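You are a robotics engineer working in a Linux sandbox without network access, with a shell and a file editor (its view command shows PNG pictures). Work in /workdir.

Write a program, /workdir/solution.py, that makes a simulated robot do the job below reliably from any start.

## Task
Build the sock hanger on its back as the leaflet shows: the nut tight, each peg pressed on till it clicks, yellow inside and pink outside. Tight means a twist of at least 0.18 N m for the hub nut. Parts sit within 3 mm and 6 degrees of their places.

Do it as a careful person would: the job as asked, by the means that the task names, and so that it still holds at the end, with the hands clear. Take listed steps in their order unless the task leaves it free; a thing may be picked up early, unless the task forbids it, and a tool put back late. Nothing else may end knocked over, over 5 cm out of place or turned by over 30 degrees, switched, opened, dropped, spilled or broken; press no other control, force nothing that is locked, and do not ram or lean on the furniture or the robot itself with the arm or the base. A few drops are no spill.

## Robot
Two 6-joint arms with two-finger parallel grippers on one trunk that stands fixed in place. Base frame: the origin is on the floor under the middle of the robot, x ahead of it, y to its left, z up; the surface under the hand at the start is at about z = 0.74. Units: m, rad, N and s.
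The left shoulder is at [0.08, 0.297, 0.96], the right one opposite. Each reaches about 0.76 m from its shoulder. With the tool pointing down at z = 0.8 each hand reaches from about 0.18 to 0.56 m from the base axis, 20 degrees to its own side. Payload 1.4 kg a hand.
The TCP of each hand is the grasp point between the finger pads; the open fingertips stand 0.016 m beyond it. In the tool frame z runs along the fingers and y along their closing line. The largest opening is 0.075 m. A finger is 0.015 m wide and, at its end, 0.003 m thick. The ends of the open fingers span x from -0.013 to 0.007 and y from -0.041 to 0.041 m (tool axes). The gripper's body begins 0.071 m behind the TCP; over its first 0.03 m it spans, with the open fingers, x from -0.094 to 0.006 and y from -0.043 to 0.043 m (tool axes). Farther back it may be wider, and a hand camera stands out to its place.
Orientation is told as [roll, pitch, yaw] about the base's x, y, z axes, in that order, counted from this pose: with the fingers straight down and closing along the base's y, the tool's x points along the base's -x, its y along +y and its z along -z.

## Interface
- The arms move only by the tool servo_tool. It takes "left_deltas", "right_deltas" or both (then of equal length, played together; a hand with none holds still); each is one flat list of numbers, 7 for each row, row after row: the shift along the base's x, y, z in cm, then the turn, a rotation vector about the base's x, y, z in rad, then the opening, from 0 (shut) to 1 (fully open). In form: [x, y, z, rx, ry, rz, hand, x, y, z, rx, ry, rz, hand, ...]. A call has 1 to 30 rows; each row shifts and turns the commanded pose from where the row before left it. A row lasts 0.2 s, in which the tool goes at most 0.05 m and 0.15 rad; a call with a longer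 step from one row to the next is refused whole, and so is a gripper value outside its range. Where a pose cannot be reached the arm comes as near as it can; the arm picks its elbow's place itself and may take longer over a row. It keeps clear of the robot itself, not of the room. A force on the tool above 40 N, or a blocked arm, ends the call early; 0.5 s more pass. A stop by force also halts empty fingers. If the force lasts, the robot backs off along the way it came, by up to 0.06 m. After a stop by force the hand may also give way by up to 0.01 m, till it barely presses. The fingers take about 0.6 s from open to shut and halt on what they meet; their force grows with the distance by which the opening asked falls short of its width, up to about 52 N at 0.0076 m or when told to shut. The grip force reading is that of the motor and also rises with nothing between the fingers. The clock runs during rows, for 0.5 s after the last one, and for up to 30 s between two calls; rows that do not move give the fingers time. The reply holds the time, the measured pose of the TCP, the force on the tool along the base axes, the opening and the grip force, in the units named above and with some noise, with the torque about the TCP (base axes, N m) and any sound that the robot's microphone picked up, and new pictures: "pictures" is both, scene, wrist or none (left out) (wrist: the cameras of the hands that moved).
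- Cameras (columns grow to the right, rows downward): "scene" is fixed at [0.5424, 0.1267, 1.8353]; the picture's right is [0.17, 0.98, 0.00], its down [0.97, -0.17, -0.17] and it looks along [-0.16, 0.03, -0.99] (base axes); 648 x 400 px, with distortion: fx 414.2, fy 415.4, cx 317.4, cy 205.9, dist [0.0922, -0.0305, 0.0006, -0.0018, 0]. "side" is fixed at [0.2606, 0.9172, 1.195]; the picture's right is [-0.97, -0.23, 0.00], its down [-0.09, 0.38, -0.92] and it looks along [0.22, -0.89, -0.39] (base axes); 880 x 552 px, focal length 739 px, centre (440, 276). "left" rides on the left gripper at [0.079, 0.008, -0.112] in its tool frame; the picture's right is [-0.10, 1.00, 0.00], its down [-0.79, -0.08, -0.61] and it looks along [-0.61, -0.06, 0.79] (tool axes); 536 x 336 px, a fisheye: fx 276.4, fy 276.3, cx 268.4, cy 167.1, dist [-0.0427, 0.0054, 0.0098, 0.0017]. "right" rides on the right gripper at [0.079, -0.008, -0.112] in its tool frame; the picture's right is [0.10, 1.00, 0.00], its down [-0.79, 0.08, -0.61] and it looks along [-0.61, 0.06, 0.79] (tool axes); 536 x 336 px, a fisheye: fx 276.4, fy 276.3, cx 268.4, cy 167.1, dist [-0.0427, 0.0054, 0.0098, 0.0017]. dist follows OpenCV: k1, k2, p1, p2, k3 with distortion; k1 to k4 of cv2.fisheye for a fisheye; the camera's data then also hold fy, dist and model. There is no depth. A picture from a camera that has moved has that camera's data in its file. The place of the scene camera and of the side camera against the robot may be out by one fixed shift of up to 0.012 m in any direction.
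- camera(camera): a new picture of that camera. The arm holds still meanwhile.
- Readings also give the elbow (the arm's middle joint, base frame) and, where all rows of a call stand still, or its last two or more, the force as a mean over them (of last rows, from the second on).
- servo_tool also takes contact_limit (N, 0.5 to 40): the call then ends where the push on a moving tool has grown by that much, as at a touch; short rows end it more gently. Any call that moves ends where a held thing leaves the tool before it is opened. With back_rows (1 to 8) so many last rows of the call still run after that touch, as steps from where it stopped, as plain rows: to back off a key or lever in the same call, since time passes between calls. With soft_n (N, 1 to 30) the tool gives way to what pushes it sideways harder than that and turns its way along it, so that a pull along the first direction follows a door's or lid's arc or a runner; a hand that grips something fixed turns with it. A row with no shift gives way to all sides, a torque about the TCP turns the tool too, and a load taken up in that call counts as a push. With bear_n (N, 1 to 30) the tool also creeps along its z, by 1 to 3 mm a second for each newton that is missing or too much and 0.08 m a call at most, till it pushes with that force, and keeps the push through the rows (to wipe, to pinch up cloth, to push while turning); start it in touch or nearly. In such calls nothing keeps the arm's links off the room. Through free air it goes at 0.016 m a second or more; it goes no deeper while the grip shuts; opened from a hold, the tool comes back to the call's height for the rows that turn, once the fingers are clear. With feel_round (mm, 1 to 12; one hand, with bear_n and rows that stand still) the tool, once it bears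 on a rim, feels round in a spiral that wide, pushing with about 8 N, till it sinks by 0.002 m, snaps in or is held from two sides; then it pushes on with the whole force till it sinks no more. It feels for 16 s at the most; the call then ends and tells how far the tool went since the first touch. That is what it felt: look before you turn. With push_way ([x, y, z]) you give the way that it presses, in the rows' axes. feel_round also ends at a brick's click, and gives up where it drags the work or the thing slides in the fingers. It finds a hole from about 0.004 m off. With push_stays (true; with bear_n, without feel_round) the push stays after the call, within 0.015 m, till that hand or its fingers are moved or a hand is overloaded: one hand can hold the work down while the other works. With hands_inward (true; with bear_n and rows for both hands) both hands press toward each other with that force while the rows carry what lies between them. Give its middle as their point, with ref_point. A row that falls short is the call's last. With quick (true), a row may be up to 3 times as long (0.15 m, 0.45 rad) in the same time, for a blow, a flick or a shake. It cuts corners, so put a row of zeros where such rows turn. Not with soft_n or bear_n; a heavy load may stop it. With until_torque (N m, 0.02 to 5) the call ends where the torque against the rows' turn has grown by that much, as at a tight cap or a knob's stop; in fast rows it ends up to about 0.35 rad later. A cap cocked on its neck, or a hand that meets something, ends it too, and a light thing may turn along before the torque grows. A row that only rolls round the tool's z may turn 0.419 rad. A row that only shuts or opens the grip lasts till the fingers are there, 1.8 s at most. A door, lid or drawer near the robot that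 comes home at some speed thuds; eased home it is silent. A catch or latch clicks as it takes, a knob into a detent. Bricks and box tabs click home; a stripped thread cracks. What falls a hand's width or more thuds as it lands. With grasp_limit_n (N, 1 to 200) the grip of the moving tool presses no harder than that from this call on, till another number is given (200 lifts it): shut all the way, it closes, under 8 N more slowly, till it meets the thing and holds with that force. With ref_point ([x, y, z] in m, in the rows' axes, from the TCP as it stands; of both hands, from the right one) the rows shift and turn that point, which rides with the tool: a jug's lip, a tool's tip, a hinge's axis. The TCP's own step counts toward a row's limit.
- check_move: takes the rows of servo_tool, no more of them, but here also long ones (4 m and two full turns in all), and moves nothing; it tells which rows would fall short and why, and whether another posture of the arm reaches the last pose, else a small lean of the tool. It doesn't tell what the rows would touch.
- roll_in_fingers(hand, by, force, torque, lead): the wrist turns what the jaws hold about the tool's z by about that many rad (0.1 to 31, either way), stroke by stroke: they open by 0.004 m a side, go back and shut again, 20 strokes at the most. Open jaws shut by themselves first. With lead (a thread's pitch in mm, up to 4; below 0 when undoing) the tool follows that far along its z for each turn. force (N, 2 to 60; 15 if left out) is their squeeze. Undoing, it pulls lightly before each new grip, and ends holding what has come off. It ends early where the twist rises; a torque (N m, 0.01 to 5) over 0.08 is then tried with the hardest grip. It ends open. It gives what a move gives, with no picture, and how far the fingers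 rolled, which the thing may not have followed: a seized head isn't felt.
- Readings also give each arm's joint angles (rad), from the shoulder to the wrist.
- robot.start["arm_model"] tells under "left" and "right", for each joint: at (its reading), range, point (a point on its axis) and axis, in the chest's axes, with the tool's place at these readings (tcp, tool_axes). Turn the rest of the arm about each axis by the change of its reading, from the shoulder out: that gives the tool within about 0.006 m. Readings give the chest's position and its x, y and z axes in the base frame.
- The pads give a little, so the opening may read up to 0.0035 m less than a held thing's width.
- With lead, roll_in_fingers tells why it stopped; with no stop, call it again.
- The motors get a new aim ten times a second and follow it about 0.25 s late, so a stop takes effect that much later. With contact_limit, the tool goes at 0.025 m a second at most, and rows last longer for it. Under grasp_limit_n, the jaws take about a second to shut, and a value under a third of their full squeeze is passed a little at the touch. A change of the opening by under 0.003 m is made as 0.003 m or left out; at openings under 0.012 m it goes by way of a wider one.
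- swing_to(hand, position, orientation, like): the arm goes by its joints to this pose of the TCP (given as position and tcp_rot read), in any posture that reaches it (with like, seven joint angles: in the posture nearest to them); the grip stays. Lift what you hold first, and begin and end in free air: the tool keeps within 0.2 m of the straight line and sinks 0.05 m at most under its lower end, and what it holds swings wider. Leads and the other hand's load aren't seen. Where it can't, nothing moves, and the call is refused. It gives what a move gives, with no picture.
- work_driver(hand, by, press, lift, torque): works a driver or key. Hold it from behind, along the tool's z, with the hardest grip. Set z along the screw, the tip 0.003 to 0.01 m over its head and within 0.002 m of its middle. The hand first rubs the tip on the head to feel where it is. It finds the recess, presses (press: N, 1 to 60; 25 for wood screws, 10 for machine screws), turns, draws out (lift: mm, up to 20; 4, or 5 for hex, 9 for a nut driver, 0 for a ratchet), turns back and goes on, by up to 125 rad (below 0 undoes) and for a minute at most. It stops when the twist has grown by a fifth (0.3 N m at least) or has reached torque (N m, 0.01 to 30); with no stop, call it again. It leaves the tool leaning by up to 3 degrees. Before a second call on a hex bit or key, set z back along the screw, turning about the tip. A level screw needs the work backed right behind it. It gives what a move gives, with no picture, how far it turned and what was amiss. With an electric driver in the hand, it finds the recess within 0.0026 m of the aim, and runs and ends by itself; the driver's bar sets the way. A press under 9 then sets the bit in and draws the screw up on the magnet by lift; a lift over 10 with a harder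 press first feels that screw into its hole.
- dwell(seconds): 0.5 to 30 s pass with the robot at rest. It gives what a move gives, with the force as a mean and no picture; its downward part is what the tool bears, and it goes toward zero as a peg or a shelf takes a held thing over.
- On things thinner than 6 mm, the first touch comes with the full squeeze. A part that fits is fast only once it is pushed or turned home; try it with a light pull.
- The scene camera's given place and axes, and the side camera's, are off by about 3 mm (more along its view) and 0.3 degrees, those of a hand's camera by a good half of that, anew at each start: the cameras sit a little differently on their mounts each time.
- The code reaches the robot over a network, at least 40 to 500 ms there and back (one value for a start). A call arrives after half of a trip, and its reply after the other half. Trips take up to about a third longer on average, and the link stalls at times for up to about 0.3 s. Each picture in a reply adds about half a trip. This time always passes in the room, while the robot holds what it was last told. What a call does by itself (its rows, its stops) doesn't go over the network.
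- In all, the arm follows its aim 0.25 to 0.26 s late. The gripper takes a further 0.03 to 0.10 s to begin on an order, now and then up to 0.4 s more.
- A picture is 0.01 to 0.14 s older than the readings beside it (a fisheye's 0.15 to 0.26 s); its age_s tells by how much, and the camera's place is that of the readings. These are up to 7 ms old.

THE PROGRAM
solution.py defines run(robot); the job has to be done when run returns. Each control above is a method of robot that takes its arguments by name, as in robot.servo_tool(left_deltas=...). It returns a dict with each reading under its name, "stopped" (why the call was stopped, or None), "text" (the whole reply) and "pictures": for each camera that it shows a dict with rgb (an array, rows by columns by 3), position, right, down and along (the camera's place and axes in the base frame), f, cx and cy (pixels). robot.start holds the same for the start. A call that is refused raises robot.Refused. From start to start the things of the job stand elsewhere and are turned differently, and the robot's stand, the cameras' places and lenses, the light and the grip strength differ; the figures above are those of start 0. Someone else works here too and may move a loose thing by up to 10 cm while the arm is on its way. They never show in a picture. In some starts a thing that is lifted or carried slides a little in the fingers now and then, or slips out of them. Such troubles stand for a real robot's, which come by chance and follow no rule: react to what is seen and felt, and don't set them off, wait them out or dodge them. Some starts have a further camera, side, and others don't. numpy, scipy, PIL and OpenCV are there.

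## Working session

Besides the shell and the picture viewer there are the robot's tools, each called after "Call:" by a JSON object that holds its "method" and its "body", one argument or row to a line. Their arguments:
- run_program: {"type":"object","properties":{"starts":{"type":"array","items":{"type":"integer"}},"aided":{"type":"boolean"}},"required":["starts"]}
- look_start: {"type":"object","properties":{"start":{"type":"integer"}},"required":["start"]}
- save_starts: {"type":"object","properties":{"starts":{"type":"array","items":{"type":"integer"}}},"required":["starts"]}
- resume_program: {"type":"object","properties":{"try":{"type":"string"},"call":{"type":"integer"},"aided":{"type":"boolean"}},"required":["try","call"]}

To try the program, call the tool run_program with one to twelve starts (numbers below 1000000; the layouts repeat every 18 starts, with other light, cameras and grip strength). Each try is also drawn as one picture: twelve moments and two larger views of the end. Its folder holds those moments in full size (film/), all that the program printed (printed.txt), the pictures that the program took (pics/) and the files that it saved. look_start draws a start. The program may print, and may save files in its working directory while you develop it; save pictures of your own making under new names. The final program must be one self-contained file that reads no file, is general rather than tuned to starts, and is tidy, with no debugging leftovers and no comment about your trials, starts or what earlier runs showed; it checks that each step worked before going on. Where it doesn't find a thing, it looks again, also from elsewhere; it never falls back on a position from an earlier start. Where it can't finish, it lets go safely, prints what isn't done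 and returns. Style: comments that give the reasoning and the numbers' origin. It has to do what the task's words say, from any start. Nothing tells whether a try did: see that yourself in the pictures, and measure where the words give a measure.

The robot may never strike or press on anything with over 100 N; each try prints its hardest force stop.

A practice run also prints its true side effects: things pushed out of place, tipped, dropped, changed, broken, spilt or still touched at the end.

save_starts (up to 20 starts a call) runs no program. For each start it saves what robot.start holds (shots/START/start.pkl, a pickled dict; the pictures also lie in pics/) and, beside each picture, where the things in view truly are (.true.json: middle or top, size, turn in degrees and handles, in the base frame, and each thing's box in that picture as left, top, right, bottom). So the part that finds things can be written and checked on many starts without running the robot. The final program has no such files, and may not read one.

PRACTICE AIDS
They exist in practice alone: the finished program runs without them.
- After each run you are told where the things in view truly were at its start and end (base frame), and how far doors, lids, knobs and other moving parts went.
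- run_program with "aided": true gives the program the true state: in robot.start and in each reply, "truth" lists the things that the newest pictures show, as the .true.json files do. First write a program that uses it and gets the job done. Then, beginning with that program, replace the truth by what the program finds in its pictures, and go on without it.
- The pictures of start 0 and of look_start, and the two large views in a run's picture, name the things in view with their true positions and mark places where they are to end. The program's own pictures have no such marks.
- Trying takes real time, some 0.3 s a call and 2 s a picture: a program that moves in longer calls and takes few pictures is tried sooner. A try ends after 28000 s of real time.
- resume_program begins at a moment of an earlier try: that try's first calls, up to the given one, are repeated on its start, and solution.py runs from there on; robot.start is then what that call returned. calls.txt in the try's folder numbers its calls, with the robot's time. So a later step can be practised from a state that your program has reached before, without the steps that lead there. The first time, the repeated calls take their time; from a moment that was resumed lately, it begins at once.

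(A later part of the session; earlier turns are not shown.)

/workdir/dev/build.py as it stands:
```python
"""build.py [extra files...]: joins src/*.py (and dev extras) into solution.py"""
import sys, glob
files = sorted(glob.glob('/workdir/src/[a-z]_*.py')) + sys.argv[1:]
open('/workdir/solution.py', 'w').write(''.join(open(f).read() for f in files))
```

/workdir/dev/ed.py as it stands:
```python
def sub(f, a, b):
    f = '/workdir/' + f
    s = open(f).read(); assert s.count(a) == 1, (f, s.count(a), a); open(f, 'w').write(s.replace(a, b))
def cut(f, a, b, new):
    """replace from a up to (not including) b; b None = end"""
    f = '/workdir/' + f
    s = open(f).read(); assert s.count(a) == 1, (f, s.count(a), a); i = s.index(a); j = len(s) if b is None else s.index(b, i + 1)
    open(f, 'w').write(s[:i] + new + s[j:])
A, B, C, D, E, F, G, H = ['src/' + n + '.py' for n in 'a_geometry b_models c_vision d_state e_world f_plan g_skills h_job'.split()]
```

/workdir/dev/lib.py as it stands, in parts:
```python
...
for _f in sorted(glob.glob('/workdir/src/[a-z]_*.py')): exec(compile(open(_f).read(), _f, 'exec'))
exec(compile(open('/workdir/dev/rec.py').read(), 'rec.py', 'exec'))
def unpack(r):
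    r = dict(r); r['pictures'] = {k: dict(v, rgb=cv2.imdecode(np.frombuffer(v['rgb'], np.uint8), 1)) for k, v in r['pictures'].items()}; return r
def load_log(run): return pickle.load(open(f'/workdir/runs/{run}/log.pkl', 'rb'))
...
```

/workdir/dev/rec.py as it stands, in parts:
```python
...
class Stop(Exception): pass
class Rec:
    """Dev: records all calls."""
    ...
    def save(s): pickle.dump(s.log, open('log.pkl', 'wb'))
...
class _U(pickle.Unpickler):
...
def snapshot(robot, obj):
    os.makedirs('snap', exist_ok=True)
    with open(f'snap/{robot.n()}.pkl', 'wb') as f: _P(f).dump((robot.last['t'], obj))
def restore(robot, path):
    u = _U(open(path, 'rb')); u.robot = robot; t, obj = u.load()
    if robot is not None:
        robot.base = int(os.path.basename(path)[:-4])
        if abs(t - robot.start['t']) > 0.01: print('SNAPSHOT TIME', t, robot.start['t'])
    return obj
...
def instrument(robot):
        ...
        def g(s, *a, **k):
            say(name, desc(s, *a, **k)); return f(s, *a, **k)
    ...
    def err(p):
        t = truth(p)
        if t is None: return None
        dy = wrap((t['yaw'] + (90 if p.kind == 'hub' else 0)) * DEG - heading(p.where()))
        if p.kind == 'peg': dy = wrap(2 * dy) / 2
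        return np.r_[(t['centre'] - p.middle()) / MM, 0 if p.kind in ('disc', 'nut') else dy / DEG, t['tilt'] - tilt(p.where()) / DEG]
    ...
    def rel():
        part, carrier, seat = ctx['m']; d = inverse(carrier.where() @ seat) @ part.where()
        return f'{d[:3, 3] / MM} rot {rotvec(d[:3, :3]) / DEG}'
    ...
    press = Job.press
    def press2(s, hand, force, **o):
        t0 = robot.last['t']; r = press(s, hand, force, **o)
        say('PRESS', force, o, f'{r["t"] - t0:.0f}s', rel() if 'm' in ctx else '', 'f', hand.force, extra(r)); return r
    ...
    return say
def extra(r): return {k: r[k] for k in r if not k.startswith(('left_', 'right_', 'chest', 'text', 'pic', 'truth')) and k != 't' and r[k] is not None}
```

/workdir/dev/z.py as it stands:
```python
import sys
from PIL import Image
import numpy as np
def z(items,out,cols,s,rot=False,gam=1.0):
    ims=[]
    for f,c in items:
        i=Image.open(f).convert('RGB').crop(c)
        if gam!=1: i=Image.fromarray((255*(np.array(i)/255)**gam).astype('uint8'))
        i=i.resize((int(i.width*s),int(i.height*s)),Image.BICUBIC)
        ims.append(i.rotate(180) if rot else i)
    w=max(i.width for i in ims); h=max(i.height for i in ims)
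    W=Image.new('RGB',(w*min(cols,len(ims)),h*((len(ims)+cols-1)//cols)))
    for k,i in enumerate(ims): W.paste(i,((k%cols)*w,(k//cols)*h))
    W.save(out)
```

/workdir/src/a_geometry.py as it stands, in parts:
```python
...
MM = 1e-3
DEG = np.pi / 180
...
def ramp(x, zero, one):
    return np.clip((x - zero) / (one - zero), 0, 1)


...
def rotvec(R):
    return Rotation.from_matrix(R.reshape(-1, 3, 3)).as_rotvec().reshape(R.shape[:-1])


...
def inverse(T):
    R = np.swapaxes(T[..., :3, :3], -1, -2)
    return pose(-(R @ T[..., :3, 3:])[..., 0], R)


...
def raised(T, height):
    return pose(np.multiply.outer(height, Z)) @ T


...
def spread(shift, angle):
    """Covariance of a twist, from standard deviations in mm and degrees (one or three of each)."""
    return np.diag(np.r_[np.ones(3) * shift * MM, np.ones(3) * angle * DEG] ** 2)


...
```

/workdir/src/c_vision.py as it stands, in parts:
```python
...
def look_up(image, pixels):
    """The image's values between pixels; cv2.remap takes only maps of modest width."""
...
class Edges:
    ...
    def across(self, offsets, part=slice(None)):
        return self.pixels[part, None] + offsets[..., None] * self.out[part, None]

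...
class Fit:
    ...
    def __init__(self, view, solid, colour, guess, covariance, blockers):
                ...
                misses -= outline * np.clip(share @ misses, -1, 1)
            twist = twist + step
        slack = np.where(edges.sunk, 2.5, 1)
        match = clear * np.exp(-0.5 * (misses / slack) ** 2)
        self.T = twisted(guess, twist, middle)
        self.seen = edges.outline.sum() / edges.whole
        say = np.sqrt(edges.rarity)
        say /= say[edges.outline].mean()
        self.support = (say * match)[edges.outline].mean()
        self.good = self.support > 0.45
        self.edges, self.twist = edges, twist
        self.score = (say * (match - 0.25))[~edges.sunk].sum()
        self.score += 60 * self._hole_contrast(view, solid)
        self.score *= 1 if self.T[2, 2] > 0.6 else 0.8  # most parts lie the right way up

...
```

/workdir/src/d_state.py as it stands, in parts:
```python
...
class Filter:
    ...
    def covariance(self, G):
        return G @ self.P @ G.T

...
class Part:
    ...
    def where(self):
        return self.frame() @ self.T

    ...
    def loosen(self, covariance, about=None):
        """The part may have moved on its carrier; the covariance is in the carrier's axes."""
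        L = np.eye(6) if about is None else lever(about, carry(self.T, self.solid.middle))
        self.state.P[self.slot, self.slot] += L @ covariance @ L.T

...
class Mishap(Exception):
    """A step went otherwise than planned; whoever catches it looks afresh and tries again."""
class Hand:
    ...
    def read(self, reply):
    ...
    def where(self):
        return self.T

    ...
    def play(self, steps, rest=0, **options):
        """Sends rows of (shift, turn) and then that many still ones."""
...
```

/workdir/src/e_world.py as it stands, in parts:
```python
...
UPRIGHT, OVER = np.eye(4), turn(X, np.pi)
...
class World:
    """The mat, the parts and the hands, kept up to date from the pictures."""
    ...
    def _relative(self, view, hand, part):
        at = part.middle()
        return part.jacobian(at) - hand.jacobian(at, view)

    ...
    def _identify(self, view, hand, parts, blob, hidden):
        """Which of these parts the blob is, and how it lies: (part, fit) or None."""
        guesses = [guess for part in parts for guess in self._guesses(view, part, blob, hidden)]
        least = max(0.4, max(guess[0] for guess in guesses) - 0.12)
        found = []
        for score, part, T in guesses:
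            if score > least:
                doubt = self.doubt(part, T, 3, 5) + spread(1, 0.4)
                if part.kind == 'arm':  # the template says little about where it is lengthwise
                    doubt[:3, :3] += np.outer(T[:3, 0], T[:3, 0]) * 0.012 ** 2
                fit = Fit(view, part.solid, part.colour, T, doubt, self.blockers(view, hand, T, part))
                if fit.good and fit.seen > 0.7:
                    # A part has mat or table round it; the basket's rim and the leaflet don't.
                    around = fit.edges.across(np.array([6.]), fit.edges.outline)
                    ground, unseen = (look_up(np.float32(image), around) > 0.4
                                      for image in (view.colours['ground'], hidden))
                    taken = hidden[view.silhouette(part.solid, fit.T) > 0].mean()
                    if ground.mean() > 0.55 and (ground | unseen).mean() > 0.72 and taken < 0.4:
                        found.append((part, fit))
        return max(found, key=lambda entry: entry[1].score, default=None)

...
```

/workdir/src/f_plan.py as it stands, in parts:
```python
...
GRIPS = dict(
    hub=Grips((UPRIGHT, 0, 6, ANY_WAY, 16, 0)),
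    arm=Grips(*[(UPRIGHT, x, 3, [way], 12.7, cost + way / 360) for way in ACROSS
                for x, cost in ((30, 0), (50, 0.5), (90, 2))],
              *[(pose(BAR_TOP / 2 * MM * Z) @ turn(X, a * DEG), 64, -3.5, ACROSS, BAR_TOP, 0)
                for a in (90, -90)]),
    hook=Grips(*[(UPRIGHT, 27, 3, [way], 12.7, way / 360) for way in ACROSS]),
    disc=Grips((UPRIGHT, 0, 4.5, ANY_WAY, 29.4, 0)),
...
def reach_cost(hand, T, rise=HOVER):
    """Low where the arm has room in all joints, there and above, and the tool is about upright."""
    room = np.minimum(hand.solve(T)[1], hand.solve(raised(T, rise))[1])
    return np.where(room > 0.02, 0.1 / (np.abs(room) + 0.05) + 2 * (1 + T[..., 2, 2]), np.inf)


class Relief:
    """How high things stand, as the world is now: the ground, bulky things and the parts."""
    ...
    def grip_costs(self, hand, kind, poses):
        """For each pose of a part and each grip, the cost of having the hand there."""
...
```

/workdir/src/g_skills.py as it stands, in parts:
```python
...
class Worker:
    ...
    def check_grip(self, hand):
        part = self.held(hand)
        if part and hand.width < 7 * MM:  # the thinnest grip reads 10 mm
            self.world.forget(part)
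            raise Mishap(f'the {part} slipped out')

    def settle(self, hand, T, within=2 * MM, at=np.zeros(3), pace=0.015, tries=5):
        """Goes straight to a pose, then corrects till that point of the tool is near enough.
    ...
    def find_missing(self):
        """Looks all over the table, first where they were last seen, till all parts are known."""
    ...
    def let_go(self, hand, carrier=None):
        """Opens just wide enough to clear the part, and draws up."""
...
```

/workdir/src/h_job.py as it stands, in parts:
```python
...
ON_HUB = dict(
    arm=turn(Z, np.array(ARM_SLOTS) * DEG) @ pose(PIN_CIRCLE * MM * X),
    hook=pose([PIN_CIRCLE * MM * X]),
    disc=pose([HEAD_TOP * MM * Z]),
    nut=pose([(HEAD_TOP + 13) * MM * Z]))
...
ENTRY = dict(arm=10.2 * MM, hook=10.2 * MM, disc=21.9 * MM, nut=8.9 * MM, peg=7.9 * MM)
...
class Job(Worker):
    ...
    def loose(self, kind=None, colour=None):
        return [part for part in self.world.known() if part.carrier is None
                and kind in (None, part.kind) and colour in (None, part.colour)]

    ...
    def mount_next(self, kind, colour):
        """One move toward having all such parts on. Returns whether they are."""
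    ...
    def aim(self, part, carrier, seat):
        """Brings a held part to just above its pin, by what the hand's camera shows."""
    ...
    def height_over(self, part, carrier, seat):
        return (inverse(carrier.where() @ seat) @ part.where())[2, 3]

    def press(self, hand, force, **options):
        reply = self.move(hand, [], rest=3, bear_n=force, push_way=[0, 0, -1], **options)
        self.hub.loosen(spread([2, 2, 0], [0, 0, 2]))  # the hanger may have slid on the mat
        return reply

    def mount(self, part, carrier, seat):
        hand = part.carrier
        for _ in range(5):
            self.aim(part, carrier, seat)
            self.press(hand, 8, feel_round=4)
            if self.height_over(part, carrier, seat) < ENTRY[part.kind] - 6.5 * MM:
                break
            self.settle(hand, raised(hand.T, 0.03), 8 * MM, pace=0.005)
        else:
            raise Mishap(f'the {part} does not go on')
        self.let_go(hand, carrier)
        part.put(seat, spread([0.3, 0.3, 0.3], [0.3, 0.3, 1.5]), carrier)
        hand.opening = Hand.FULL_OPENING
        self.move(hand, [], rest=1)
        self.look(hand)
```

Call:
{"method": "run_program", "body": {
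  "starts": [0,5],
  "aided": true
}}

```text
start 0: the program ran to its end; ended at 373 s after 159 calls; force stops 0; side effects: none; picture: runs/015_start0/film.png
truly, at the start (base frame, m): hanger hub middle [0.435, 0.118, 0.766], turned -95.0 degrees; hanger arm middle [0.343, 0.228, 0.759], turned 167.0 degrees; hanger arm middle [0.424, 0.275, 0.759], turned 0.0 degrees; hanger arm middle [0.402, -0.036, 0.759], turned 103.0 degrees; hanger arm middle [0.424, -0.125, 0.759], turned 0.0 degrees; hanger hook middle [0.556, -0.16, 0.755], turned 73.0 degrees; clamp disc middle [0.647, 0.386, 0.746], turned -11.0 degrees; hub nut middle [0.544, 0.386, 0.754], turned -84.0 degrees; yellow hanger peg middle [0.42, 0.385, 0.78], turned -90.0 degrees; yellow hanger peg middle [0.48, 0.445, 0.78], turned -90.0 degrees; yellow hanger peg middle [0.42, -0.185, 0.78], turned -90.0 degrees; yellow hanger peg middle [0.48, -0.245, 0.78], turned -90.0 degrees; pink hanger peg middle [0.48, 0.385, 0.78], turned -90.0 degrees; pink hanger peg middle [0.42, 0.445, 0.78], turned -90.0 degrees; pink hanger peg middle [0.48, -0.185, 0.78], turned -90.0 degrees; pink hanger peg middle [0.42, -0.245, 0.78], turned -90.0 degrees
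truly, at the end (base frame, m): hanger hub middle [0.449, 0.039, 0.766], turned -90.0 degrees; hanger arm middle [0.384, 0.103, 0.759], turned 135.0 degrees; hanger arm middle [0.513, 0.104, 0.759], turned 46.0 degrees; hanger arm middle [0.384, -0.025, 0.759], turned -136.0 degrees; hanger arm middle [0.514, -0.025, 0.759], turned -45.0 degrees; hanger hook middle [0.556, -0.16, 0.755], turned 73.0 degrees; clamp disc middle [0.647, 0.386, 0.746], turned -11.0 degrees; hub nut middle [0.544, 0.386, 0.754], turned -84.0 degrees; yellow hanger peg middle [0.42, 0.385, 0.78], turned -90.0 degrees; yellow hanger peg middle [0.48, 0.445, 0.78], turned -90.0 degrees; yellow hanger peg middle [0.42, -0.185, 0.78], turned -90.0 degrees; yellow hanger peg middle [0.48, -0.245, 0.78], turned -90.0 degrees; pink hanger peg middle [0.48, 0.385, 0.78], turned -90.0 degrees; pink hanger peg middle [0.42, 0.445, 0.78], turned -90.0 degrees; pink hanger peg middle [0.48, -0.185, 0.78], turned -90.0 degrees; pink hanger peg middle [0.42, -0.245, 0.78], turned -90.0 degrees
tion.py", line 1606, in fetch
    return self.move_aside(part, targets)
           ~~~~~~~~~~~~~~~^^^^^^^^^^^^^^^
  File "solution.py", line 1586, in move_aside
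    if self.take(plan):
       ~~~~~~~~~^^^^^^
  File "solution.py", line 1748, in g
    say(name, desc(s, *a, **k)); return f(s, *a, **k)
                                        ~^^^^^^^^^^^^
  File "solution.py", line 1458, in take
    raise Mishap(f'the {part} is not clearly seen')
<run_path>.Mishap: the teal hook is not clearly seen

start 5: the program ran to its end; ended at 405 s after 176 calls; force stops 0; side effects: socks arm2 is still touched; picture: runs/015_start5/film.png
truly, at the start (base frame, m): hanger hub middle [0.531, 0.088, 0.766], turned -89.0 degrees; hanger arm middle [0.389, 0.063, 0.759], turned -85.0 degrees; hanger arm middle [0.474, 0.175, 0.759], turned 0.0 degrees; hanger arm middle [0.549, -0.15, 0.759], turned 10.0 degrees; hanger arm middle [0.382, -0.197, 0.759], turned -86.0 degrees; hanger hook middle [0.605, -0.245, 0.755], turned -90.0 degrees; clamp disc middle [0.6, 0.204, 0.753], turned 5.0 degrees; hub nut middle [0.574, 0.372, 0.754], turned 72.0 degrees; yellow hanger peg middle [0.47, 0.285, 0.78], turned -90.0 degrees; yellow hanger peg middle [0.53, 0.345, 0.78], turned -90.0 degrees; yellow hanger peg middle [0.47, -0.285, 0.78], turned -90.0 degrees; yellow hanger peg middle [0.53, -0.345, 0.78], turned -90.0 degrees; pink hanger peg middle [0.53, 0.285, 0.78], turned -90.0 degrees; pink hanger peg middle [0.47, 0.345, 0.78], turned -90.0 degrees; pink hanger peg middle [0.53, -0.285, 0.78], turned -90.0 degrees; pink hanger peg middle [0.47, -0.345, 0.78], turned -90.0 degrees
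truly, at the end (base frame, m): hanger hub middle [0.5, 0.038, 0.766], turned -90.0 degrees; hanger arm middle [0.434, -0.024, 0.759], turned -138.0 degrees; hanger arm middle [0.563, 0.104, 0.759], turned 47.0 degrees; hanger arm middle [0.436, 0.104, 0.76], turned 134.0 degrees; hanger arm middle [0.564, -0.027, 0.759], turned -46.0 degrees; hanger hook middle [0.605, -0.245, 0.755], turned -90.0 degrees; clamp disc middle [0.604, 0.267, 0.753], turned 4.0 degrees; hub nut middle [0.574, 0.372, 0.754], turned 72.0 degrees; yellow hanger peg middle [0.47, 0.285, 0.78], turned -90.0 degrees; yellow hanger peg middle [0.53, 0.345, 0.78], turned -90.0 degrees; yellow hanger peg middle [0.47, -0.285, 0.78], turned -90.0 degrees; yellow hanger peg middle [0.53, -0.345, 0.78], turned -90.0 degrees; pink hanger peg middle [0.53, 0.285, 0.78], turned -90.0 degrees; pink hanger peg middle [0.47, 0.345, 0.78], turned -90.0 degrees; pink hanger peg middle [0.53, -0.285, 0.78], turned -90.0 degrees; pink hanger peg middle [0.47, -0.345, 0.78], turned -90.0 degrees
r = press(s, hand, force, **o)
                              ~~~~~^^^^^^^^^^^^^^^^^^^^^
  File "solution.py", line 1674, in press
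    reply = self.move(hand, [], rest=3, bear_n=force, push_way=[0, 0, -1], **options)
  File "solution.py", line 1340, in move
    raise Mishap(f'the {hand.name} arm was stopped: {reply["stopped"]}')
<run_path>.Mishap: the left arm was stopped: stopped in row 3 (left hand): it sank and bears again, or is held from two sides; the commanded pose is now the measured one
```

```bash
cd /workdir; for s in 0 5; do echo == $s; grep -v -e ' see ' -e look_at runs/015_start$s/trace.txt | cut -c1-230; done; tail -4 runs/015_start0/trace.txt
```

```text
== 0
[22 t63] take white arm right cost 0.5 at [ 412.68 -100.37  746.86] yaw 103 tilt 0 lean 0 w 13 to [ 289.76 -136.91  740.  ] yaw 85 tilt 0
[30 t86] put_down white arm [ 289.76 -136.91  740.  ] yaw 85 tilt 0
[32 t89]     inhand [29.42 -0.08 19.35] err [ 5.09  3.77 -0.59 -0.11 -0.45] carrier err None REL None
[42 t112] take teal hub left cost 0.3 at [430.64 116.41 746.95] yaw -5 tilt 0 lean 9 w 16 to [441.74  37.48 747.  ] yaw 0 tilt 0
[49 t128] put_down teal hub [441.74  37.48 747.  ] yaw 0 tilt 0
[51 t130]     inhand [ 1.79  0.14 23.13] err [ 5.22  0.96 -0.44 -0.51 -0.17] carrier err None REL None
[61 t145] take white arm left cost 0.8 at [354.75 274.09 747.09] yaw -0 tilt 0 lean 9 w 13 to [461.38  57.13 747.12] yaw 45 tilt 0
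[72 t164]     inhand [50.26  0.51 11.92] err [4.73 1.67 0.09 0.32 0.74] carrier err [ 4.89  2.1  -0.29 -0.42 -0.15] REL [-0.42 -0.19  0.39]
[74 t168]     inhand [50.32  0.58 11.93] err [ 4.5   1.38 -0.01 -0.37 -0.56] carrier err [ 4.94  2.06 -0.32 -0.47 -0.22] REL [-0.8  -0.16  0.31]
[79 t173] aimed white arm [ 0.33  0.22 13.35] rot [-0.08 -0.02 -0.09]
[80 t191] PRESS 8 {'feel_round': 4} 18s [ 0.86  0.25 -3.67] rot [-1.04 -1.31 -0.2 ] f [-0.22  0.54  9.36] {"left joints allow a turn about the tool's z of": [3.316, -0.698], 'the left tool went since the first touch': [-0.0003, -0
[87 t200] take white arm left cost 1.2 at [400.91 213.01 746.47] yaw 167 tilt 0 lean 0 w 13 to [424.91  57.22 747.02] yaw 135 tilt 0
[98 t222]     inhand [-50.51   0.01  18.04] err [ 4.6   0.81 -0.65 -0.71  0.39] carrier err [ 4.08  1.92 -0.28 -0.32 -0.21] REL [-1.14  0.42 -0.37]
[101 t228]     inhand [-50.33  -0.06  17.71] err [ 5.17  0.56 -1.02 -0.32  0.54] carrier err [ 4.1   1.92 -0.27 -0.32 -0.22] REL [-1.72  0.22 -0.75]
[104 t232] aimed white arm [-0.42  0.07 13.83] rot [-0.03 -0.25  0.17]
[105 t250] PRESS 8 {'feel_round': 4} 18s [ 0.85 -1.7   1.58] rot [2.04 2.87 0.48] f [-0.23 -0.14  9.71] {"left joints allow a turn about the tool's z of": [1.92, -2.269], 'the left tool went since the first touch': [0.0002, 0.0004
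[109 t254] take white arm left cost 1.3 at [ 355.56 -127.82  746.6 ] yaw 0 tilt 0 lean 26 w 13 to [463.2   19.25 747.12] yaw -44 tilt 0
[120 t272]     inhand [47.47 -0.   -0.25] err [ 3.87  2.03  0.85 -0.12  0.53] carrier err [ 4.72  1.23 -0.15  0.44 -0.3 ] REL [-1.17 -0.02  1.01]
[123 t275]     inhand [47.5   0.07 -0.4 ] err [ 4.38  1.41  0.51  0.39 -0.47] carrier err [ 4.64  1.23 -0.14  0.43 -0.29] REL [-0.31 -0.05  0.65]
[124 t277] aimed white arm [-0.01  0.35 12.28] rot [0.21 0.14 0.14]
[125 t295] PRESS 8 {'feel_round': 4} 18s [-0.31  2.34 -7.73] rot [-0.77 -4.99 -0.21] f [-0.7   0.38  9.37] {"left joints allow a turn about the tool's z of": [1.92, -2.094], 'the left tool went since the first touch': [-0.0005, 0.
[130 t300] take white arm left cost 1.4 at [ 290.26 -136.12  740.04] yaw 86 tilt 0 lean 9 w 13 to [425.6   18.96 746.77] yaw -134 tilt 0
[140 t320]     inhand [-49.2    0.49  27.46] err [ 5.47  2.   -1.27 -0.03  0.65] carrier err [ 4.35  1.16 -0.11  0.5  -0.29] REL [-1.38  0.21 -1.17]
[143 t325]     inhand [-49.65   0.53  27.61] err [5.73 1.95 0.13 0.5  0.36] carrier err [ 4.44  1.25 -0.09  0.5  -0.28] REL [-1.41  0.42  0.22]
[148 t331] aimed white arm [-0.31 -0.38 12.83] rot [-0.1   0.03  0.07]
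[149 t349] PRESS 8 {'feel_round': 4} 18s [ 1.74 -0.56 -1.01] rot [1.29 0.4  0.04] f [-0.13  0.34  9.5 ] {"left joints allow a turn about the tool's z of": [3.665, -0.349], 'the left tool went since the first touch': [-0.0003, 0.00
[157 t366] take teal hook right cost 20.8 at [ 538.91 -205.62  746.74] yaw 73 tilt 0 lean 17 w 13 to [ 430.65 -138.82  747.  ] yaw 73 tilt 0
== 5
[23 t71] take teal hub left cost 0.4 at [535.18  94.86 746.86] yaw 0 tilt 0 lean 17 w 16 to [499.98  45.6  747.  ] yaw -0 tilt 0
[32 t91] put_down teal hub [499.98  45.6  747.  ] yaw -0 tilt 0
[34 t93]     inhand [ 3.64  0.22 24.08] err [-4.09 -7.29  0.45 -0.08 -0.44] carrier err None REL None
[43 t106] take white arm left cost 0.8 at [386.4  133.69 746.92] yaw -84 tilt 0 lean 0 w 13 to [481.18  26.72 747.03] yaw -136 tilt 0
[53 t127]     inhand [49.56 -0.4  18.57] err [-3.69 -6.13  0.3   0.21 -0.36] carrier err [-3.53 -6.54 -0.33 -0.31 -0.08] REL [-0.18 -0.41  0.63]
[55 t132]     inhand [49.39 -0.49 18.75] err [-3.64 -6.66 -0.11 -0.37 -0.1 ] carrier err [-3.52 -6.56 -0.34 -0.31 -0.08] REL [ 0.15 -0.02  0.24]
[60 t138] aimed white arm [ 0.37 -0.15 12.67] rot [-0.19  0.15 -0.24]
[61 t156] PRESS 8 {'feel_round': 4} 18s [-1.63 -0.62 -0.63] rot [ 0.57  1.87 -0.45] f [-0.85  0.06  9.32] {"left joints allow a turn about the tool's z of": [0.524, -3.665], 'the left tool went since the first touch': [0.0004, 0.0
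[69 t175] take white arm left cost 2.4 at [ 380.55 -127.54  746.61] yaw -86 tilt 1 lean 26 w 13 to [344.24 -24.69 740.  ] yaw -86 tilt 0
[82 t201] put_down white arm [344.24 -24.69 740.  ] yaw -86 tilt 0
[84 t204]     inhand [29.6   0.26  8.66] err [-3.52 -6.77 -0.79 -0.47  0.51] carrier err None REL None
[91 t213] take white arm left cost 2.0 at [346.59 -24.52 739.95] yaw -86 tilt 0 lean 26 w 13 to [519.43  27.36 747.1 ] yaw -46 tilt 0
[102 t230]     inhand [47.13  0.55 -1.23] err [-2.71 -6.36 -0.8  -0.21 -0.58] carrier err [-3.59 -6.62 -0.35 -1.16 -0.2 ] REL [ 0.43  0.81 -0.46]
[104 t234]     inhand [47.19  0.59 -1.13] err [-3.   -7.37 -0.78 -0.07 -0.36] carrier err [-3.55 -6.71 -0.36 -1.09 -0.25] REL [ 0.86 -0.07 -0.42]
[105 t235] aimed white arm [-0.58  0.45 12.71] rot [0.11 0.27 0.04]
[106 t253] PRESS 8 {'feel_round': 4} 18s [-0.43  1.83 -4.13] rot [-0.13 -4.41  0.41] f [ 0.14 -0.5   9.31] {"left joints allow a turn about the tool's z of": [1.92, -2.269], 'the left tool went since the first touch': [0.0001, 0.0
[111 t258] take white disc left cost 0.9 at [603.23 210.81 747.09] yaw 2 tilt 0 lean 26 w 29 to [614.66 314.49 747.  ] yaw -38 tilt 0
[117 t274] take white arm left cost 1.3 at [413.32 181.97 747.15] yaw -0 tilt 0 lean 26 w 13 to [520.99  66.19 747.22] yaw 44 tilt 0
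[129 t296]     inhand [46.33  0.3  -0.17] err [-2.62 -6.82 -0.71  0.    0.49] carrier err [-3.72 -7.59 -0.22 -0.2  -0.36] REL [ 1.32 -0.21 -0.49]
[131 t299]     inhand [46.22  0.41 -0.13] err [-2.74 -7.03 -0.73  0.65 -0.25] carrier err [-3.69 -7.58 -0.21 -0.19 -0.37] REL [ 1.06 -0.26 -0.53]
[133 t301] aimed white arm [-0.27  0.03 12.69] rot [0.02 0.1  0.11]
[134 t319] PRESS 8 {'feel_round': 4} 18s [ 1.53  1.15 -3.92] rot [-1.39 -1.89 -0.28] f [-0.74  0.18  9.24] {"left joints allow a turn about the tool's z of": [3.491, -0.698], 'the left tool went since the first touch': [0.0001, 0.
[139 t325] take white arm right cost 3.0 at [ 489.74 -155.73  746.67] yaw 10 tilt 0 lean 9 w 13 to [ 445.89 -241.12  747.  ] yaw 115 tilt 0
[148 t346] put_down white arm [ 445.89 -241.12  747.  ] yaw 115 tilt 0
[150 t351]     inhand [30.63 -0.01 15.79] err [-3.06 -4.63 -0.01  0.07 -0.28] carrier err None REL None
[156 t360] take white arm left cost 2.1 at [ 446.35 -241.97  746.97] yaw 115 tilt 0 lean 34 w 13 to [482.55  65.44 746.79] yaw 135 tilt 0
[170 t391]     inhand [-39.31   0.67  50.19] err [-3.73 -6.16 -0.48  0.12 -0.16] carrier err [-3.39 -6.24 -0.12  0.42 -0.3 ] REL [ 0.3   0.18 -0.35]
[174 t397]     inhand [-39.47   0.6   50.55] err [-4.35 -5.72  0.32  0.57 -0.56] carrier err [-3.37 -6.28 -0.12  0.43 -0.3 ] REL [1.09 0.3  0.44]
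[175 t400] aimed white arm [-0.37 -0.19 13.92] rot [0.3  0.1  0.03]
[154 t354] look_at [ 0.55 -0.16  0.76] 0.21
[157 t366]   see right 2.4s ppeg:0.3/0.66 warm:0.9/0.67 thook:1.0/0.62 ypeg:0.3/0.66 thub:0.3/0.52 warm:0.4/0.91 missing 16 []
[157 t366] take teal hook right cost 20.8 at [ 538.91 -205.62  746.74] yaw 73 tilt 0 lean 17 w 13 to [ 430.65 -138.82  747.  ] yaw 73 tilt 0
[159 t373]   see right 2.7s ypeg:0.5/0.56 thook:1.0/0.43 ppeg:0.3/0.85 ppeg:1.0/0.81 ypeg:1.0/0.84 warm:0.5/0.59 warm:0.8/0.79 warm:0.2/0.70 thub:0.1/0.81 missing 16 []
```

```bash
cd /workdir/dev; ls ../runs/015_start0/snap ../runs/015_start5/snap; python - <<'EOF'
from lib import *
from z import z
job = restore(None, '/workdir/runs/015_start0/snap/159.pkl')
hook = job.loose('hook')[0]; rel = Relief(job.world, hook); g = GRIPS['hook']
for hand in job.hands:
    T = job.hub.where() @ ON_HUB['hook']
    print(hand.name, rel.grip_costs(hand, 'hook', T)[0], reach_cost(hand, T[0] @ g.T))
log = load_log('015_start0')
ims = []
for n in (157, 159):
    r = unpack(log[n][2]); ims.append(r['pictures']['right']['rgb']); cv2.imwrite(f'/tmp/{n}.png', cv2.resize(ims[-1], None, fx=2, fy=2, interpolation=cv2.INTER_CUBIC)[..., ::-1])
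z([('/workdir/runs/015_start0/ov/0157.jpg',(330,30,730,430)),('/workdir/runs/015_start0/ov/0159.jpg',(330,100,730,500)), ('/tmp/159.png',(330,100,730,500))],'/workdir/v/a.png',3,1.5)
EOF
```

```text
../runs/015_start0/snap:
109.pkl
130.pkl
154.pkl
159.pkl
20.pkl
39.pkl
59.pkl
85.pkl

../runs/015_start5/snap:
111.pkl
113.pkl
139.pkl
156.pkl
176.pkl
20.pkl
41.pkl
66.pkl
91.pkl
left [inf inf inf inf inf inf inf inf inf inf inf inf inf inf inf inf inf inf inf inf inf inf inf inf inf inf] [0.86 0.63 0.43 0.3  0.23 0.38  inf  inf  inf  inf  inf  inf  inf  inf  inf  inf  inf  inf  inf  inf  inf  inf  inf  inf  inf  inf]
right [inf inf inf inf inf inf inf inf inf inf inf inf inf inf inf inf inf inf inf inf inf inf inf inf inf inf] [0.86 0.63 0.49 0.53  inf  inf  inf  inf  inf  inf  inf  inf  inf  inf  inf  inf  inf  inf  inf  inf  inf  inf  inf  inf  inf  inf]
```

View /workdir/v/a.png

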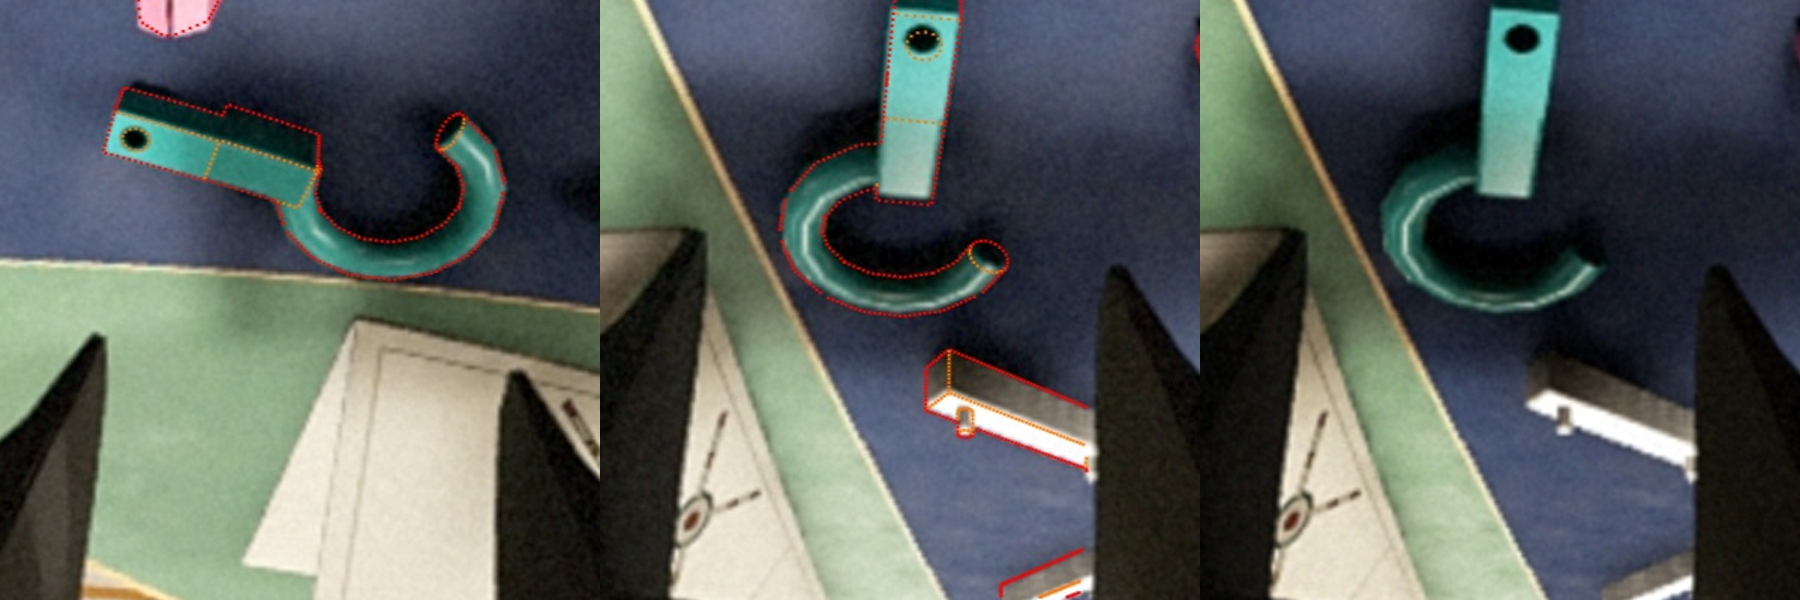

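```bash
cd /workdir/dev; python - <<'EOF'
from ed import *
sub(C, '''        self.support = (say * match)[edges.outline].mean()
        self.good = self.support > 0.45
''', '''        # Where the part lies in deep shade, no edge is to be expected.
        lit = 0.3 + ramp(look_up(view.rgb, edges.across(np.array([-1.5]))).max((1, 2)), 30, 70)
        self.support = np.average(match, weights=say * lit * edges.outline)
        self.good = self.support > 0.42
''')
sub(E, 'if fit.good and fit.seen > 0.7:', 'if fit.support > 0.47 and fit.seen > 0.7:')
sub(F, 'for x, cost in ((30, 0), (50, 0.5), (90, 2))', 'for x, cost in ((34, 0), (50, 0.5), (90, 2))')
sub(F, '(UPRIGHT, 27, 3, [way], 12.7, way / 360)', '(UPRIGHT, 29.5, 6, [way], 12.7, way / 360)')
cut(H, '    def press(self', '        self.let_go(hand, carrier)', '''    def press(self, hand, force, rest=3, **options):
        """Pushes straight down. The robot ends such a call by itself, which is no mishap."""
        reply = hand.play([], rest, bear_n=force, push_way=[0, 0, -1], **options)
        self.hub.loosen(spread([2, 2, 0], [0, 0, 2]))  # the hanger may have slid on the mat
        self.check_grip(hand)
        return reply

    def mount(self, part, carrier, seat):
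        hand = part.carrier

        def is_on():
            return self.height_over(part, carrier, seat) < ENTRY[part.kind] - 6.5 * MM

        for _ in range(5):
            self.aim(part, carrier, seat)
            self.press(hand, 6, 12)
            if not is_on():
                self.press(hand, 8, feel_round=4)
            if is_on():
                break
            self.settle(hand, raised(hand.T, 0.03), 8 * MM, pace=0.005)
        else:
            raise Mishap(f'the {part} does not go on')
''')
sub('dev/rec.py', '''    def press2(s, hand, force, **o):
        t0 = robot.last['t']; r = press(s, hand, force, **o)''', '''    def press2(s, hand, force, *a, **o):
        t0 = robot.last['t']; r = press(s, hand, force, *a, **o)''')
sub('dev/rec.py', "def extra(r): return {k: r[k] for k in r if not k.startswith(('left_', 'right_', 'chest', 'text', 'pic', 'truth')) and k != 't' and r[k] is not None}",
 "def extra(r): return {k[-22:]: (r[k][20:110] if k == 'stopped' else r[k]) for k in r if not k.startswith(('left_', 'right_', 'chest', 'text', 'pic', 'truth')) and k != 't' and r[k] is not None and 'allow a turn' not in k}")
EOF
python - <<'EOF'
from lib import *
job = restore(None, '/workdir/runs/015_start0/snap/159.pkl')
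hook = job.loose('hook')[0]; rel = Relief(job.world, hook); g = GRIPS['hook']
for hand in job.hands:
    T = job.hub.where() @ ON_HUB['hook']
    print(hand.name, rel.grip_costs(hand, 'hook', T)[0], rel.grip_costs(hand, 'hook', hook.where()))
EOF
cat > main2.py <<'EOF'

def run(robot):
    robot = Rec(robot); say = instrument(robot)
    job = restore(robot, '/workdir/runs/015_start0/snap/154.pkl')
    try:
        for step, args in ((job.mount_next, ('hook', 'teal')), (job.mount_next, ('disc', 'white'))):
            for k in range(14):
                snapshot(robot, job)
                job.find_missing()
                if step(*args): break
        def stop(*a): raise Stop(*a)
        job.mount = stop
        try:
            for k in range(5): job.mount_next('nut', 'red')
        except Stop as e:
            del job.mount; snapshot(robot, (job, *e.args))
        print('done at', robot.n())
    except Exception: print(traceback.format_exc()[-500:]); snapshot(robot, job)
    finally: robot.save()
EOF
python build.py rec.py main2.py
```

```text
left [ inf  inf 1.13 1.   0.93 1.14  inf  inf  inf  inf  inf  inf  inf  inf  inf  inf  inf  inf  inf  inf  inf  inf  inf  inf  inf  inf] [inf inf inf inf inf inf inf inf inf inf inf inf inf inf inf inf inf inf inf inf inf inf inf inf inf inf]
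right [ inf  inf 1.2  1.27  inf  inf  inf  inf  inf  inf  inf  inf  inf  inf  inf  inf  inf  inf  inf  inf  inf  inf  inf  inf  inf  inf] [ inf 0.65 0.47 0.34 0.32 0.67  inf  inf  inf  inf  inf  inf  inf  inf  inf  inf  inf  inf 1.2  0.72 1.26  inf  inf  inf  inf  inf]
```

Call:
{"method": "resume_program", "body": {
  "try": "015_start0",
  "call": 154,
  "aided": true
}}

```text
start 0: the program ran to its end; ended at 540 s after 75 calls; force stops 0; side effects: socks hook is still touched; picture: runs/016_start0/film.png
truly, at the start (base frame, m): hanger hub middle [0.435, 0.118, 0.766], turned -95.0 degrees; hanger arm middle [0.343, 0.228, 0.759], turned 167.0 degrees; hanger arm middle [0.424, 0.275, 0.759], turned 0.0 degrees; hanger arm middle [0.402, -0.036, 0.759], turned 103.0 degrees; hanger arm middle [0.424, -0.125, 0.759], turned 0.0 degrees; hanger hook middle [0.556, -0.16, 0.755], turned 73.0 degrees; clamp disc middle [0.647, 0.386, 0.746], turned -11.0 degrees; hub nut middle [0.544, 0.386, 0.754], turned -84.0 degrees; yellow hanger peg middle [0.42, 0.385, 0.78], turned -90.0 degrees; yellow hanger peg middle [0.48, 0.445, 0.78], turned -90.0 degrees; yellow hanger peg middle [0.42, -0.185, 0.78], turned -90.0 degrees; yellow hanger peg middle [0.48, -0.245, 0.78], turned -90.0 degrees; pink hanger peg middle [0.48, 0.385, 0.78], turned -90.0 degrees; pink hanger peg middle [0.42, 0.445, 0.78], turned -90.0 degrees; pink hanger peg middle [0.48, -0.185, 0.78], turned -90.0 degrees; pink hanger peg middle [0.42, -0.245, 0.78], turned -90.0 degrees
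truly, at the end (base frame, m): hanger hub middle [0.426, 0.032, 0.766], turned -94.0 degrees; hanger arm middle [0.369, 0.103, 0.759], turned 128.0 degrees; hanger arm middle [0.495, 0.092, 0.759], turned 41.0 degrees; hanger arm middle [0.359, -0.029, 0.759], turned -136.0 degrees; hanger arm middle [0.488, -0.036, 0.759], turned -46.0 degrees; hanger hook middle [0.502, 0.031, 0.795], turned -4.0 degrees; clamp disc middle [0.647, 0.386, 0.746], turned -11.0 degrees; hub nut middle [0.544, 0.386, 0.754], turned -84.0 degrees; yellow hanger peg middle [0.42, 0.385, 0.78], turned -90.0 degrees; yellow hanger peg middle [0.48, 0.445, 0.78], turned -90.0 degrees; yellow hanger peg middle [0.42, -0.185, 0.78], turned -90.0 degrees; yellow hanger peg middle [0.48, -0.245, 0.78], turned -90.0 degrees; pink hanger peg middle [0.48, 0.385, 0.78], turned -90.0 degrees; pink hanger peg middle [0.42, 0.445, 0.78], turned -90.0 degrees; pink hanger peg middle [0.48, -0.185, 0.78], turned -90.0 degrees; pink hanger peg middle [0.42, -0.245, 0.78], turned -90.0 degrees
Traceback (most recent call last):
  File "solution.py", line 1813, in run
    if step(*args): break
       ~~~~^^^^^^^
  File "solution.py", line 1650, in mount_next
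    self.mount(part, carrier, seat @ SPINS[kind][plan.index])
    ~~~~~~~~~~^^^^^^^^^^^^^^^^^^^^^^^^^^^^^^^^^^^^^^^^^^^^^^^
  File "solution.py", line 1697, in mount
    raise Mishap(f'the {part} does not go on')
<run_path>.Mishap: the teal hook does not go on
```

```bash
cd /workdir; cut -c1-230 runs/016_start0/trace.txt
```

```text
[154 t354] look_at [ 0.55 -0.16  0.76] 0.21
[157 t365]   see right 1.7s ppeg:0.3/0.62 warm:0.9/0.78 thook:1.0/0.77 ypeg:0.3/0.67 thub:0.3/0.45 warm:0.4/0.91 missing 16 []
[157 t365] take teal hook right cost 1.6 at [ 538.9  -205.63  746.73] yaw 73 tilt 0 lean 26 w 13 to [471.58  37.35 746.94] yaw 0 tilt 0
[159 t370]   see right 1.3s ypeg:0.4/0.67 ppeg:0.2/0.96 thook:1.0/0.44 ppeg:1.0/0.76 ypeg:1.0/0.88 warm:0.5/0.70 warm:0.9/0.75 thub:0.3/0.76 missing 16 []
[162 t374]   see right 1.9s ypeg:0.8/0.79 ppeg:0.3/0.94 thook:0.7/0.37 ppeg:1.0/0.35 ypeg:0.8/0.86 warm:0.3/0.64 warm:0.7/0.69 warm:0.0/0.53 thub:0.4/0.51 missing 16 []
[169 t386]   see right 0.3s thub:0.4/0.71 warm:1.0/0.81 thook*:0.4/0.76 warm:1.0/0.81 ppeg:0.1/0.91 rnut:0.6/0.77 missing 16 []
[169 t386]     inhand [29.89 -0.25 11.15] err [ 6.6   2.29 -2.79 -0.75 -0.43] carrier err [ 4.57  2.01  0.05 -0.28 -0.28] REL [ 2.02  0.26 -2.85]
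[172 t389]   see right 0.4s warm:0.1/0.81 warm:0.2/0.83 thub:0.4/0.65 warm:1.0/0.81 warm:1.0/0.86 thook*:0.4/0.72 rnut:0.2/0.90 missing 16 []
[172 t389]     inhand [30.09 -0.19 11.02] err [ 6.58  2.6  -2.03 -0.34  0.81] carrier err [ 4.59  1.98  0.05 -0.29 -0.29] REL [ 1.99  0.61 -2.09]
[177 t393] aimed teal hook [ 1.53 -0.45 13.03] rot [ 0.22 -0.45 -0.14]
[178 t396] PRESS 6 {} 3s [ 1.71 -0.79 11.63] rot [ 0.23 -0.52  0.03] f [2.42 2.42 7.52] {}
[179 t413] PRESS 8 {'feel_round': 4} 17s [-0.48  2.02 10.65] rot [ 1.7  -3.02 -0.74] f [ 0.01 -0.27  9.7 ] {' since the first touch': [-0.001, 0.0001, 0.0009]}
[183 t418]   see right 0.4s thub:0.4/0.67 warm:1.0/0.22 thook*:0.4/0.77 warm:1.0/0.80 ppeg:0.2/0.85 rnut:0.5/0.72 missing 16 []
[183 t418]     inhand [30.21 -0.15 11.08] err [ 6.93  2.33 -2.47  0.1   0.52] carrier err [ 3.76  2.09  0.11 -1.59 -0.29] REL [ 3.16  0.26 -2.59]
[187 t422]   see right 0.3s warm:0.1/0.37 warm:0.2/0.87 thub:0.4/0.62 warm:1.0/0.78 warm:1.0/0.86 thook*:0.4/0.78 missing 16 []
[187 t422]     inhand [30.17 -0.11 11.16] err [ 7.02  1.71 -1.16  0.48  0.67] carrier err [ 3.77  1.96  0.11 -1.75 -0.3 ] REL [ 3.24 -0.23 -1.28]
[189 t424] aimed teal hook [-0.31 -0.26 13.72] rot [ 0.23 -0.04 -0.22]
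[190 t427] PRESS 6 {} 3s [-0.01 -0.77 11.86] rot [ 0.13 -0.16 -0.1 ] f [-0.34 -0.23  7.19] {}
[191 t444] PRESS 8 {'feel_round': 4} 17s [-1.21  0.47 10.66] rot [ 1.12 -3.08 -0.79] f [ 0.27 -0.08  9.65] {' since the first touch': [-0.0011, 0.0, 0.0011]}
[195 t450] REGAIN [441.33  36.07 746.64] yaw -0 tilt 0 -> [435.45  33.16 746.61] yaw -0 tilt 0
[195 t450]   see right 0.4s thub:0.4/0.75 warm:1.0/0.25 warm:1.0/0.83 thook*:0.4/0.74 ppeg:0.2/0.86 rnut:0.5/0.75 missing 16 []
[195 t450]     inhand [30.14 -0.12 11.19] err [ 6.21  3.01 -1.34  0.28  0.46] carrier err [ 3.94  2.17  0.21 -0.56 -0.39] REL [ 2.23  0.9  -1.56]
[198 t453]   see right 0.3s warm:0.1/0.32 warm:0.2/0.86 thub:0.4/0.64 warm:1.0/0.32 warm:1.0/0.88 thook*:0.4/0.77 ppeg:0.2/0.76 missing 16 []
[198 t453]     inhand [30.06 -0.09 11.23] err [ 6.92  2.35 -1.87 -0.35 -0.42] carrier err [ 4.15  1.76  0.21 -0.46 -0.34] REL [ 2.74  0.66 -2.1 ]
[199 t454] aimed teal hook [ 0.34  0.37 13.59] rot [ 0.1  -0.09  0.01]
[200 t457] PRESS 6 {} 3s [ 0.24  0.59 11.14] rot [ 0.   -0.21  0.19] f [-0.44 -0.22  7.11] {}
[201 t474] PRESS 8 {'feel_round': 4} 17s [-0.31  1.8  10.56] rot [ 1.77 -3.46 -0.65] f [ 0.05 -0.29  9.69] {' since the first touch': [-0.001, 0.0002, 0.0013]}
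[205 t479] REGAIN [435.95  34.27 746.54] yaw -2 tilt 0 -> [430.51  32.13 746.5 ] yaw -1 tilt 0
[205 t479]   see right 0.4s thub:0.4/0.74 warm:1.0/0.24 warm:1.0/0.83 thook*:0.4/0.71 ppeg:0.4/0.84 rnut:0.4/0.73 missing 16 []
[205 t479]     inhand [30.04 -0.1  11.18] err [ 6.46  3.33 -1.54 -0.36  0.13] carrier err [ 3.67  2.68  0.34 -0.55 -0.37] REL [ 2.75  0.77 -1.9 ]
[209 t483]   see right 0.3s warm:0.1/0.31 warm:0.2/0.47 thub:0.4/0.57 warm:1.0/0.19 warm:0.9/0.87 thook*:0.4/0.73 ppeg:0.3/0.81 missing 16 []
[209 t483]     inhand [30.   -0.11 11.15] err [ 7.55  2.33 -1.48 -0.38 -0.52] carrier err [ 3.8   2.3   0.37 -0.62 -0.36] REL [ 3.74  0.18 -1.86]
[214 t487] aimed teal hook [ 1.31  0.81 12.9 ] rot [ 0.08 -0.07  0.29]
[215 t490] PRESS 6 {} 3s [ 1.53  1.01 11.18] rot [ 0.08 -0.14  0.46] f [-1.89 -1.43  7.23] {}
[216 t507] PRESS 8 {'feel_round': 4} 17s [ 0.21  2.72 10.57] rot [ 1.61 -2.57 -0.07] f [ 0.14 -0.5   9.69] {' since the first touch': [-0.001, 0.0002, 0.0009]}
[220 t512]   see right 0.3s thub:0.4/0.70 warm:1.0/0.24 thook*:0.4/0.80 warm:1.0/0.82 ppeg:0.6/0.89 missing 16 []
[220 t512]     inhand [30.01 -0.11 11.22] err [ 4.8   2.72 -2.69  0.25  0.53] carrier err [ 3.09  2.75  0.42  0.25 -0.38] REL [ 1.7   0.05 -3.12]
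[223 t515]   see right 0.4s warm:0.1/0.33 warm:0.2/0.41 thub:0.5/0.59 warm:1.0/0.16 warm:0.9/0.87 thook*:0.4/0.70 ppeg:0.5/0.84 missing 16 []
[223 t515]     inhand [29.94 -0.1  11.23] err [ 6.59  2.35 -1.43 -0.42  0.2 ] carrier err [ 3.45  2.39  0.41  0.17 -0.41] REL [ 3.13  0.12 -1.85]
[225 t517] aimed teal hook [ 0.78  0.04 12.9 ] rot [ 0.02 -0.21 -0.11]
[226 t520] PRESS 6 {} 3s [ 0.66  0.47 11.11] rot [ 0.02 -0.21  0.  ] f [-0.49 -0.61  7.25] {}
[227 t537] PRESS 8 {'feel_round': 4} 17s [-0.98  2.32 10.47] rot [ 1.85 -3.22 -1.32] f [-0.09 -0.65  9.68] {' since the first touch': [-0.0011, 0.0003, 0.0012]}
```

```bash
cd /workdir/dev; cat >> lib.py <<'EOF'
class Replay(Rec):
    """Plays back a log; calls must come in the same order (moves may be dropped or added)."""
    def __init__(s, run, at):
        s.all = load_log(run); s.base0 = int(open(f'/workdir/runs/{run}/trace.txt').read(12).split()[0][1:]) if s.all[0][2]['t'] > 0 else 0
        s.k = at - s.base0; s.start = s.last = unpack(s.all[s.k][2]); s.Refused = KeyError
    def n(s): return s.k + s.base0
    def __getattr__(s, name):
        def call(**kw):
            if s.k + 1 >= len(s.all): raise Stop('log over')
            if kw.get('pictures') or name == 'camera':
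                while not s.all[s.k + 1][2]['pictures']: s.k += 1
            elif s.all[s.k + 1][2]['pictures']: return dict(s.last, pictures={})
            s.k += 1; r = unpack(s.all[s.k][2]); s.last = r if 't' in r else s.last
            return r
        return call
def replay(run, snap):
    import os
    robot = Replay(run, int(os.path.basename(snap)[:-4])); obj = restore(robot, snap if snap[0] == '/' else f'/workdir/runs/{snap}')
    os.makedirs('/tmp/rp', exist_ok=True); os.chdir('/tmp/rp'); return robot, obj, instrument(robot)
EOF
cat > /tmp/a.py <<'EOF'
import sys; sys.path.insert(0, '/workdir/dev')
from lib import *
robot, job, say = replay('016_start0', '016_start0/snap/154.pkl')
learn = World._learn
def L(s, view, hand, part, fit):
    if part.kind == 'hook': print(robot.n(), 'before', say.err(part), (inverse(hand.T) @ part.where())[:3, 3] / MM, rotvec((inverse(hand.T) @ part.where())[:3, :3]) / DEG, 'sd', np.sqrt(np.diag(s.state.covariance(s._relative(view, hand, part)))) / np.repeat([MM, DEG], 3))
    learn(s, view, hand, part, fit)
    if part.kind == 'hook': print(robot.n(), 'after ', say.err(part), (inverse(hand.T) @ part.where())[:3, 3] / MM, rotvec((inverse(hand.T) @ part.where())[:3, :3]) / DEG)
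World._learn = L
job.press = lambda *a, **k: 1 / 0
try: job.mount_next('hook', 'teal')
except ZeroDivisionError: pass
from z import z
z([(f'/tmp/rp/ov/0{n}.jpg',(330,60,730,560)) for n in (162, 169, 172)],'/workdir/v/a.png',3,1.5)
EOF
python /tmp/a.py
```

```text
157 before [ 3.67  2.93 -0.15  0.01 -0.24] [ 32.44 -43.36  92.42] [ -97.16 -131.6    16.7 ] sd [0.62 0.49 0.68 0.28 0.33 0.35]
157 after  [ 3.8   2.9  -0.16  0.06 -0.29] [ 32.85 -43.34  92.06] [ -97.07 -131.67   16.55]
159 before [ 3.8   2.9  -0.13  0.07 -0.28] [52.15 -0.85 53.57] [  -0.41 -154.07    0.27] sd [2.08 2.1  0.79 0.42 0.45 2.02]
159 after  [ 3.98  4.57 -0.12 -0.44 -0.31] [53.69 -1.69 52.8 ] [  -1.1  -154.03    0.34]
169 before [ 7.18  2.22 -2.93 -0.67 -0.27] [30.48 -0.02 11.14] [   0.02 -154.35   -0.1 ] sd [1.24 0.69 0.87 0.92 1.06 0.96]
169 after  [ 6.63  2.34 -3.19 -0.74 -0.31] [29.89 -0.24 11.16] [  -0.2  -154.37   -0.73]
172 before [ 6.33  2.63 -2.17 -0.38  0.79] [29.89 -0.27 11.03] [  -0.18 -154.37   -0.76] sd [0.81 0.3  0.5  0.58 0.35 0.37]
172 after  [ 6.51  2.64 -2.08 -0.31  0.78] [30.09 -0.19 11.03] [  -0.05 -154.38   -0.61]
```

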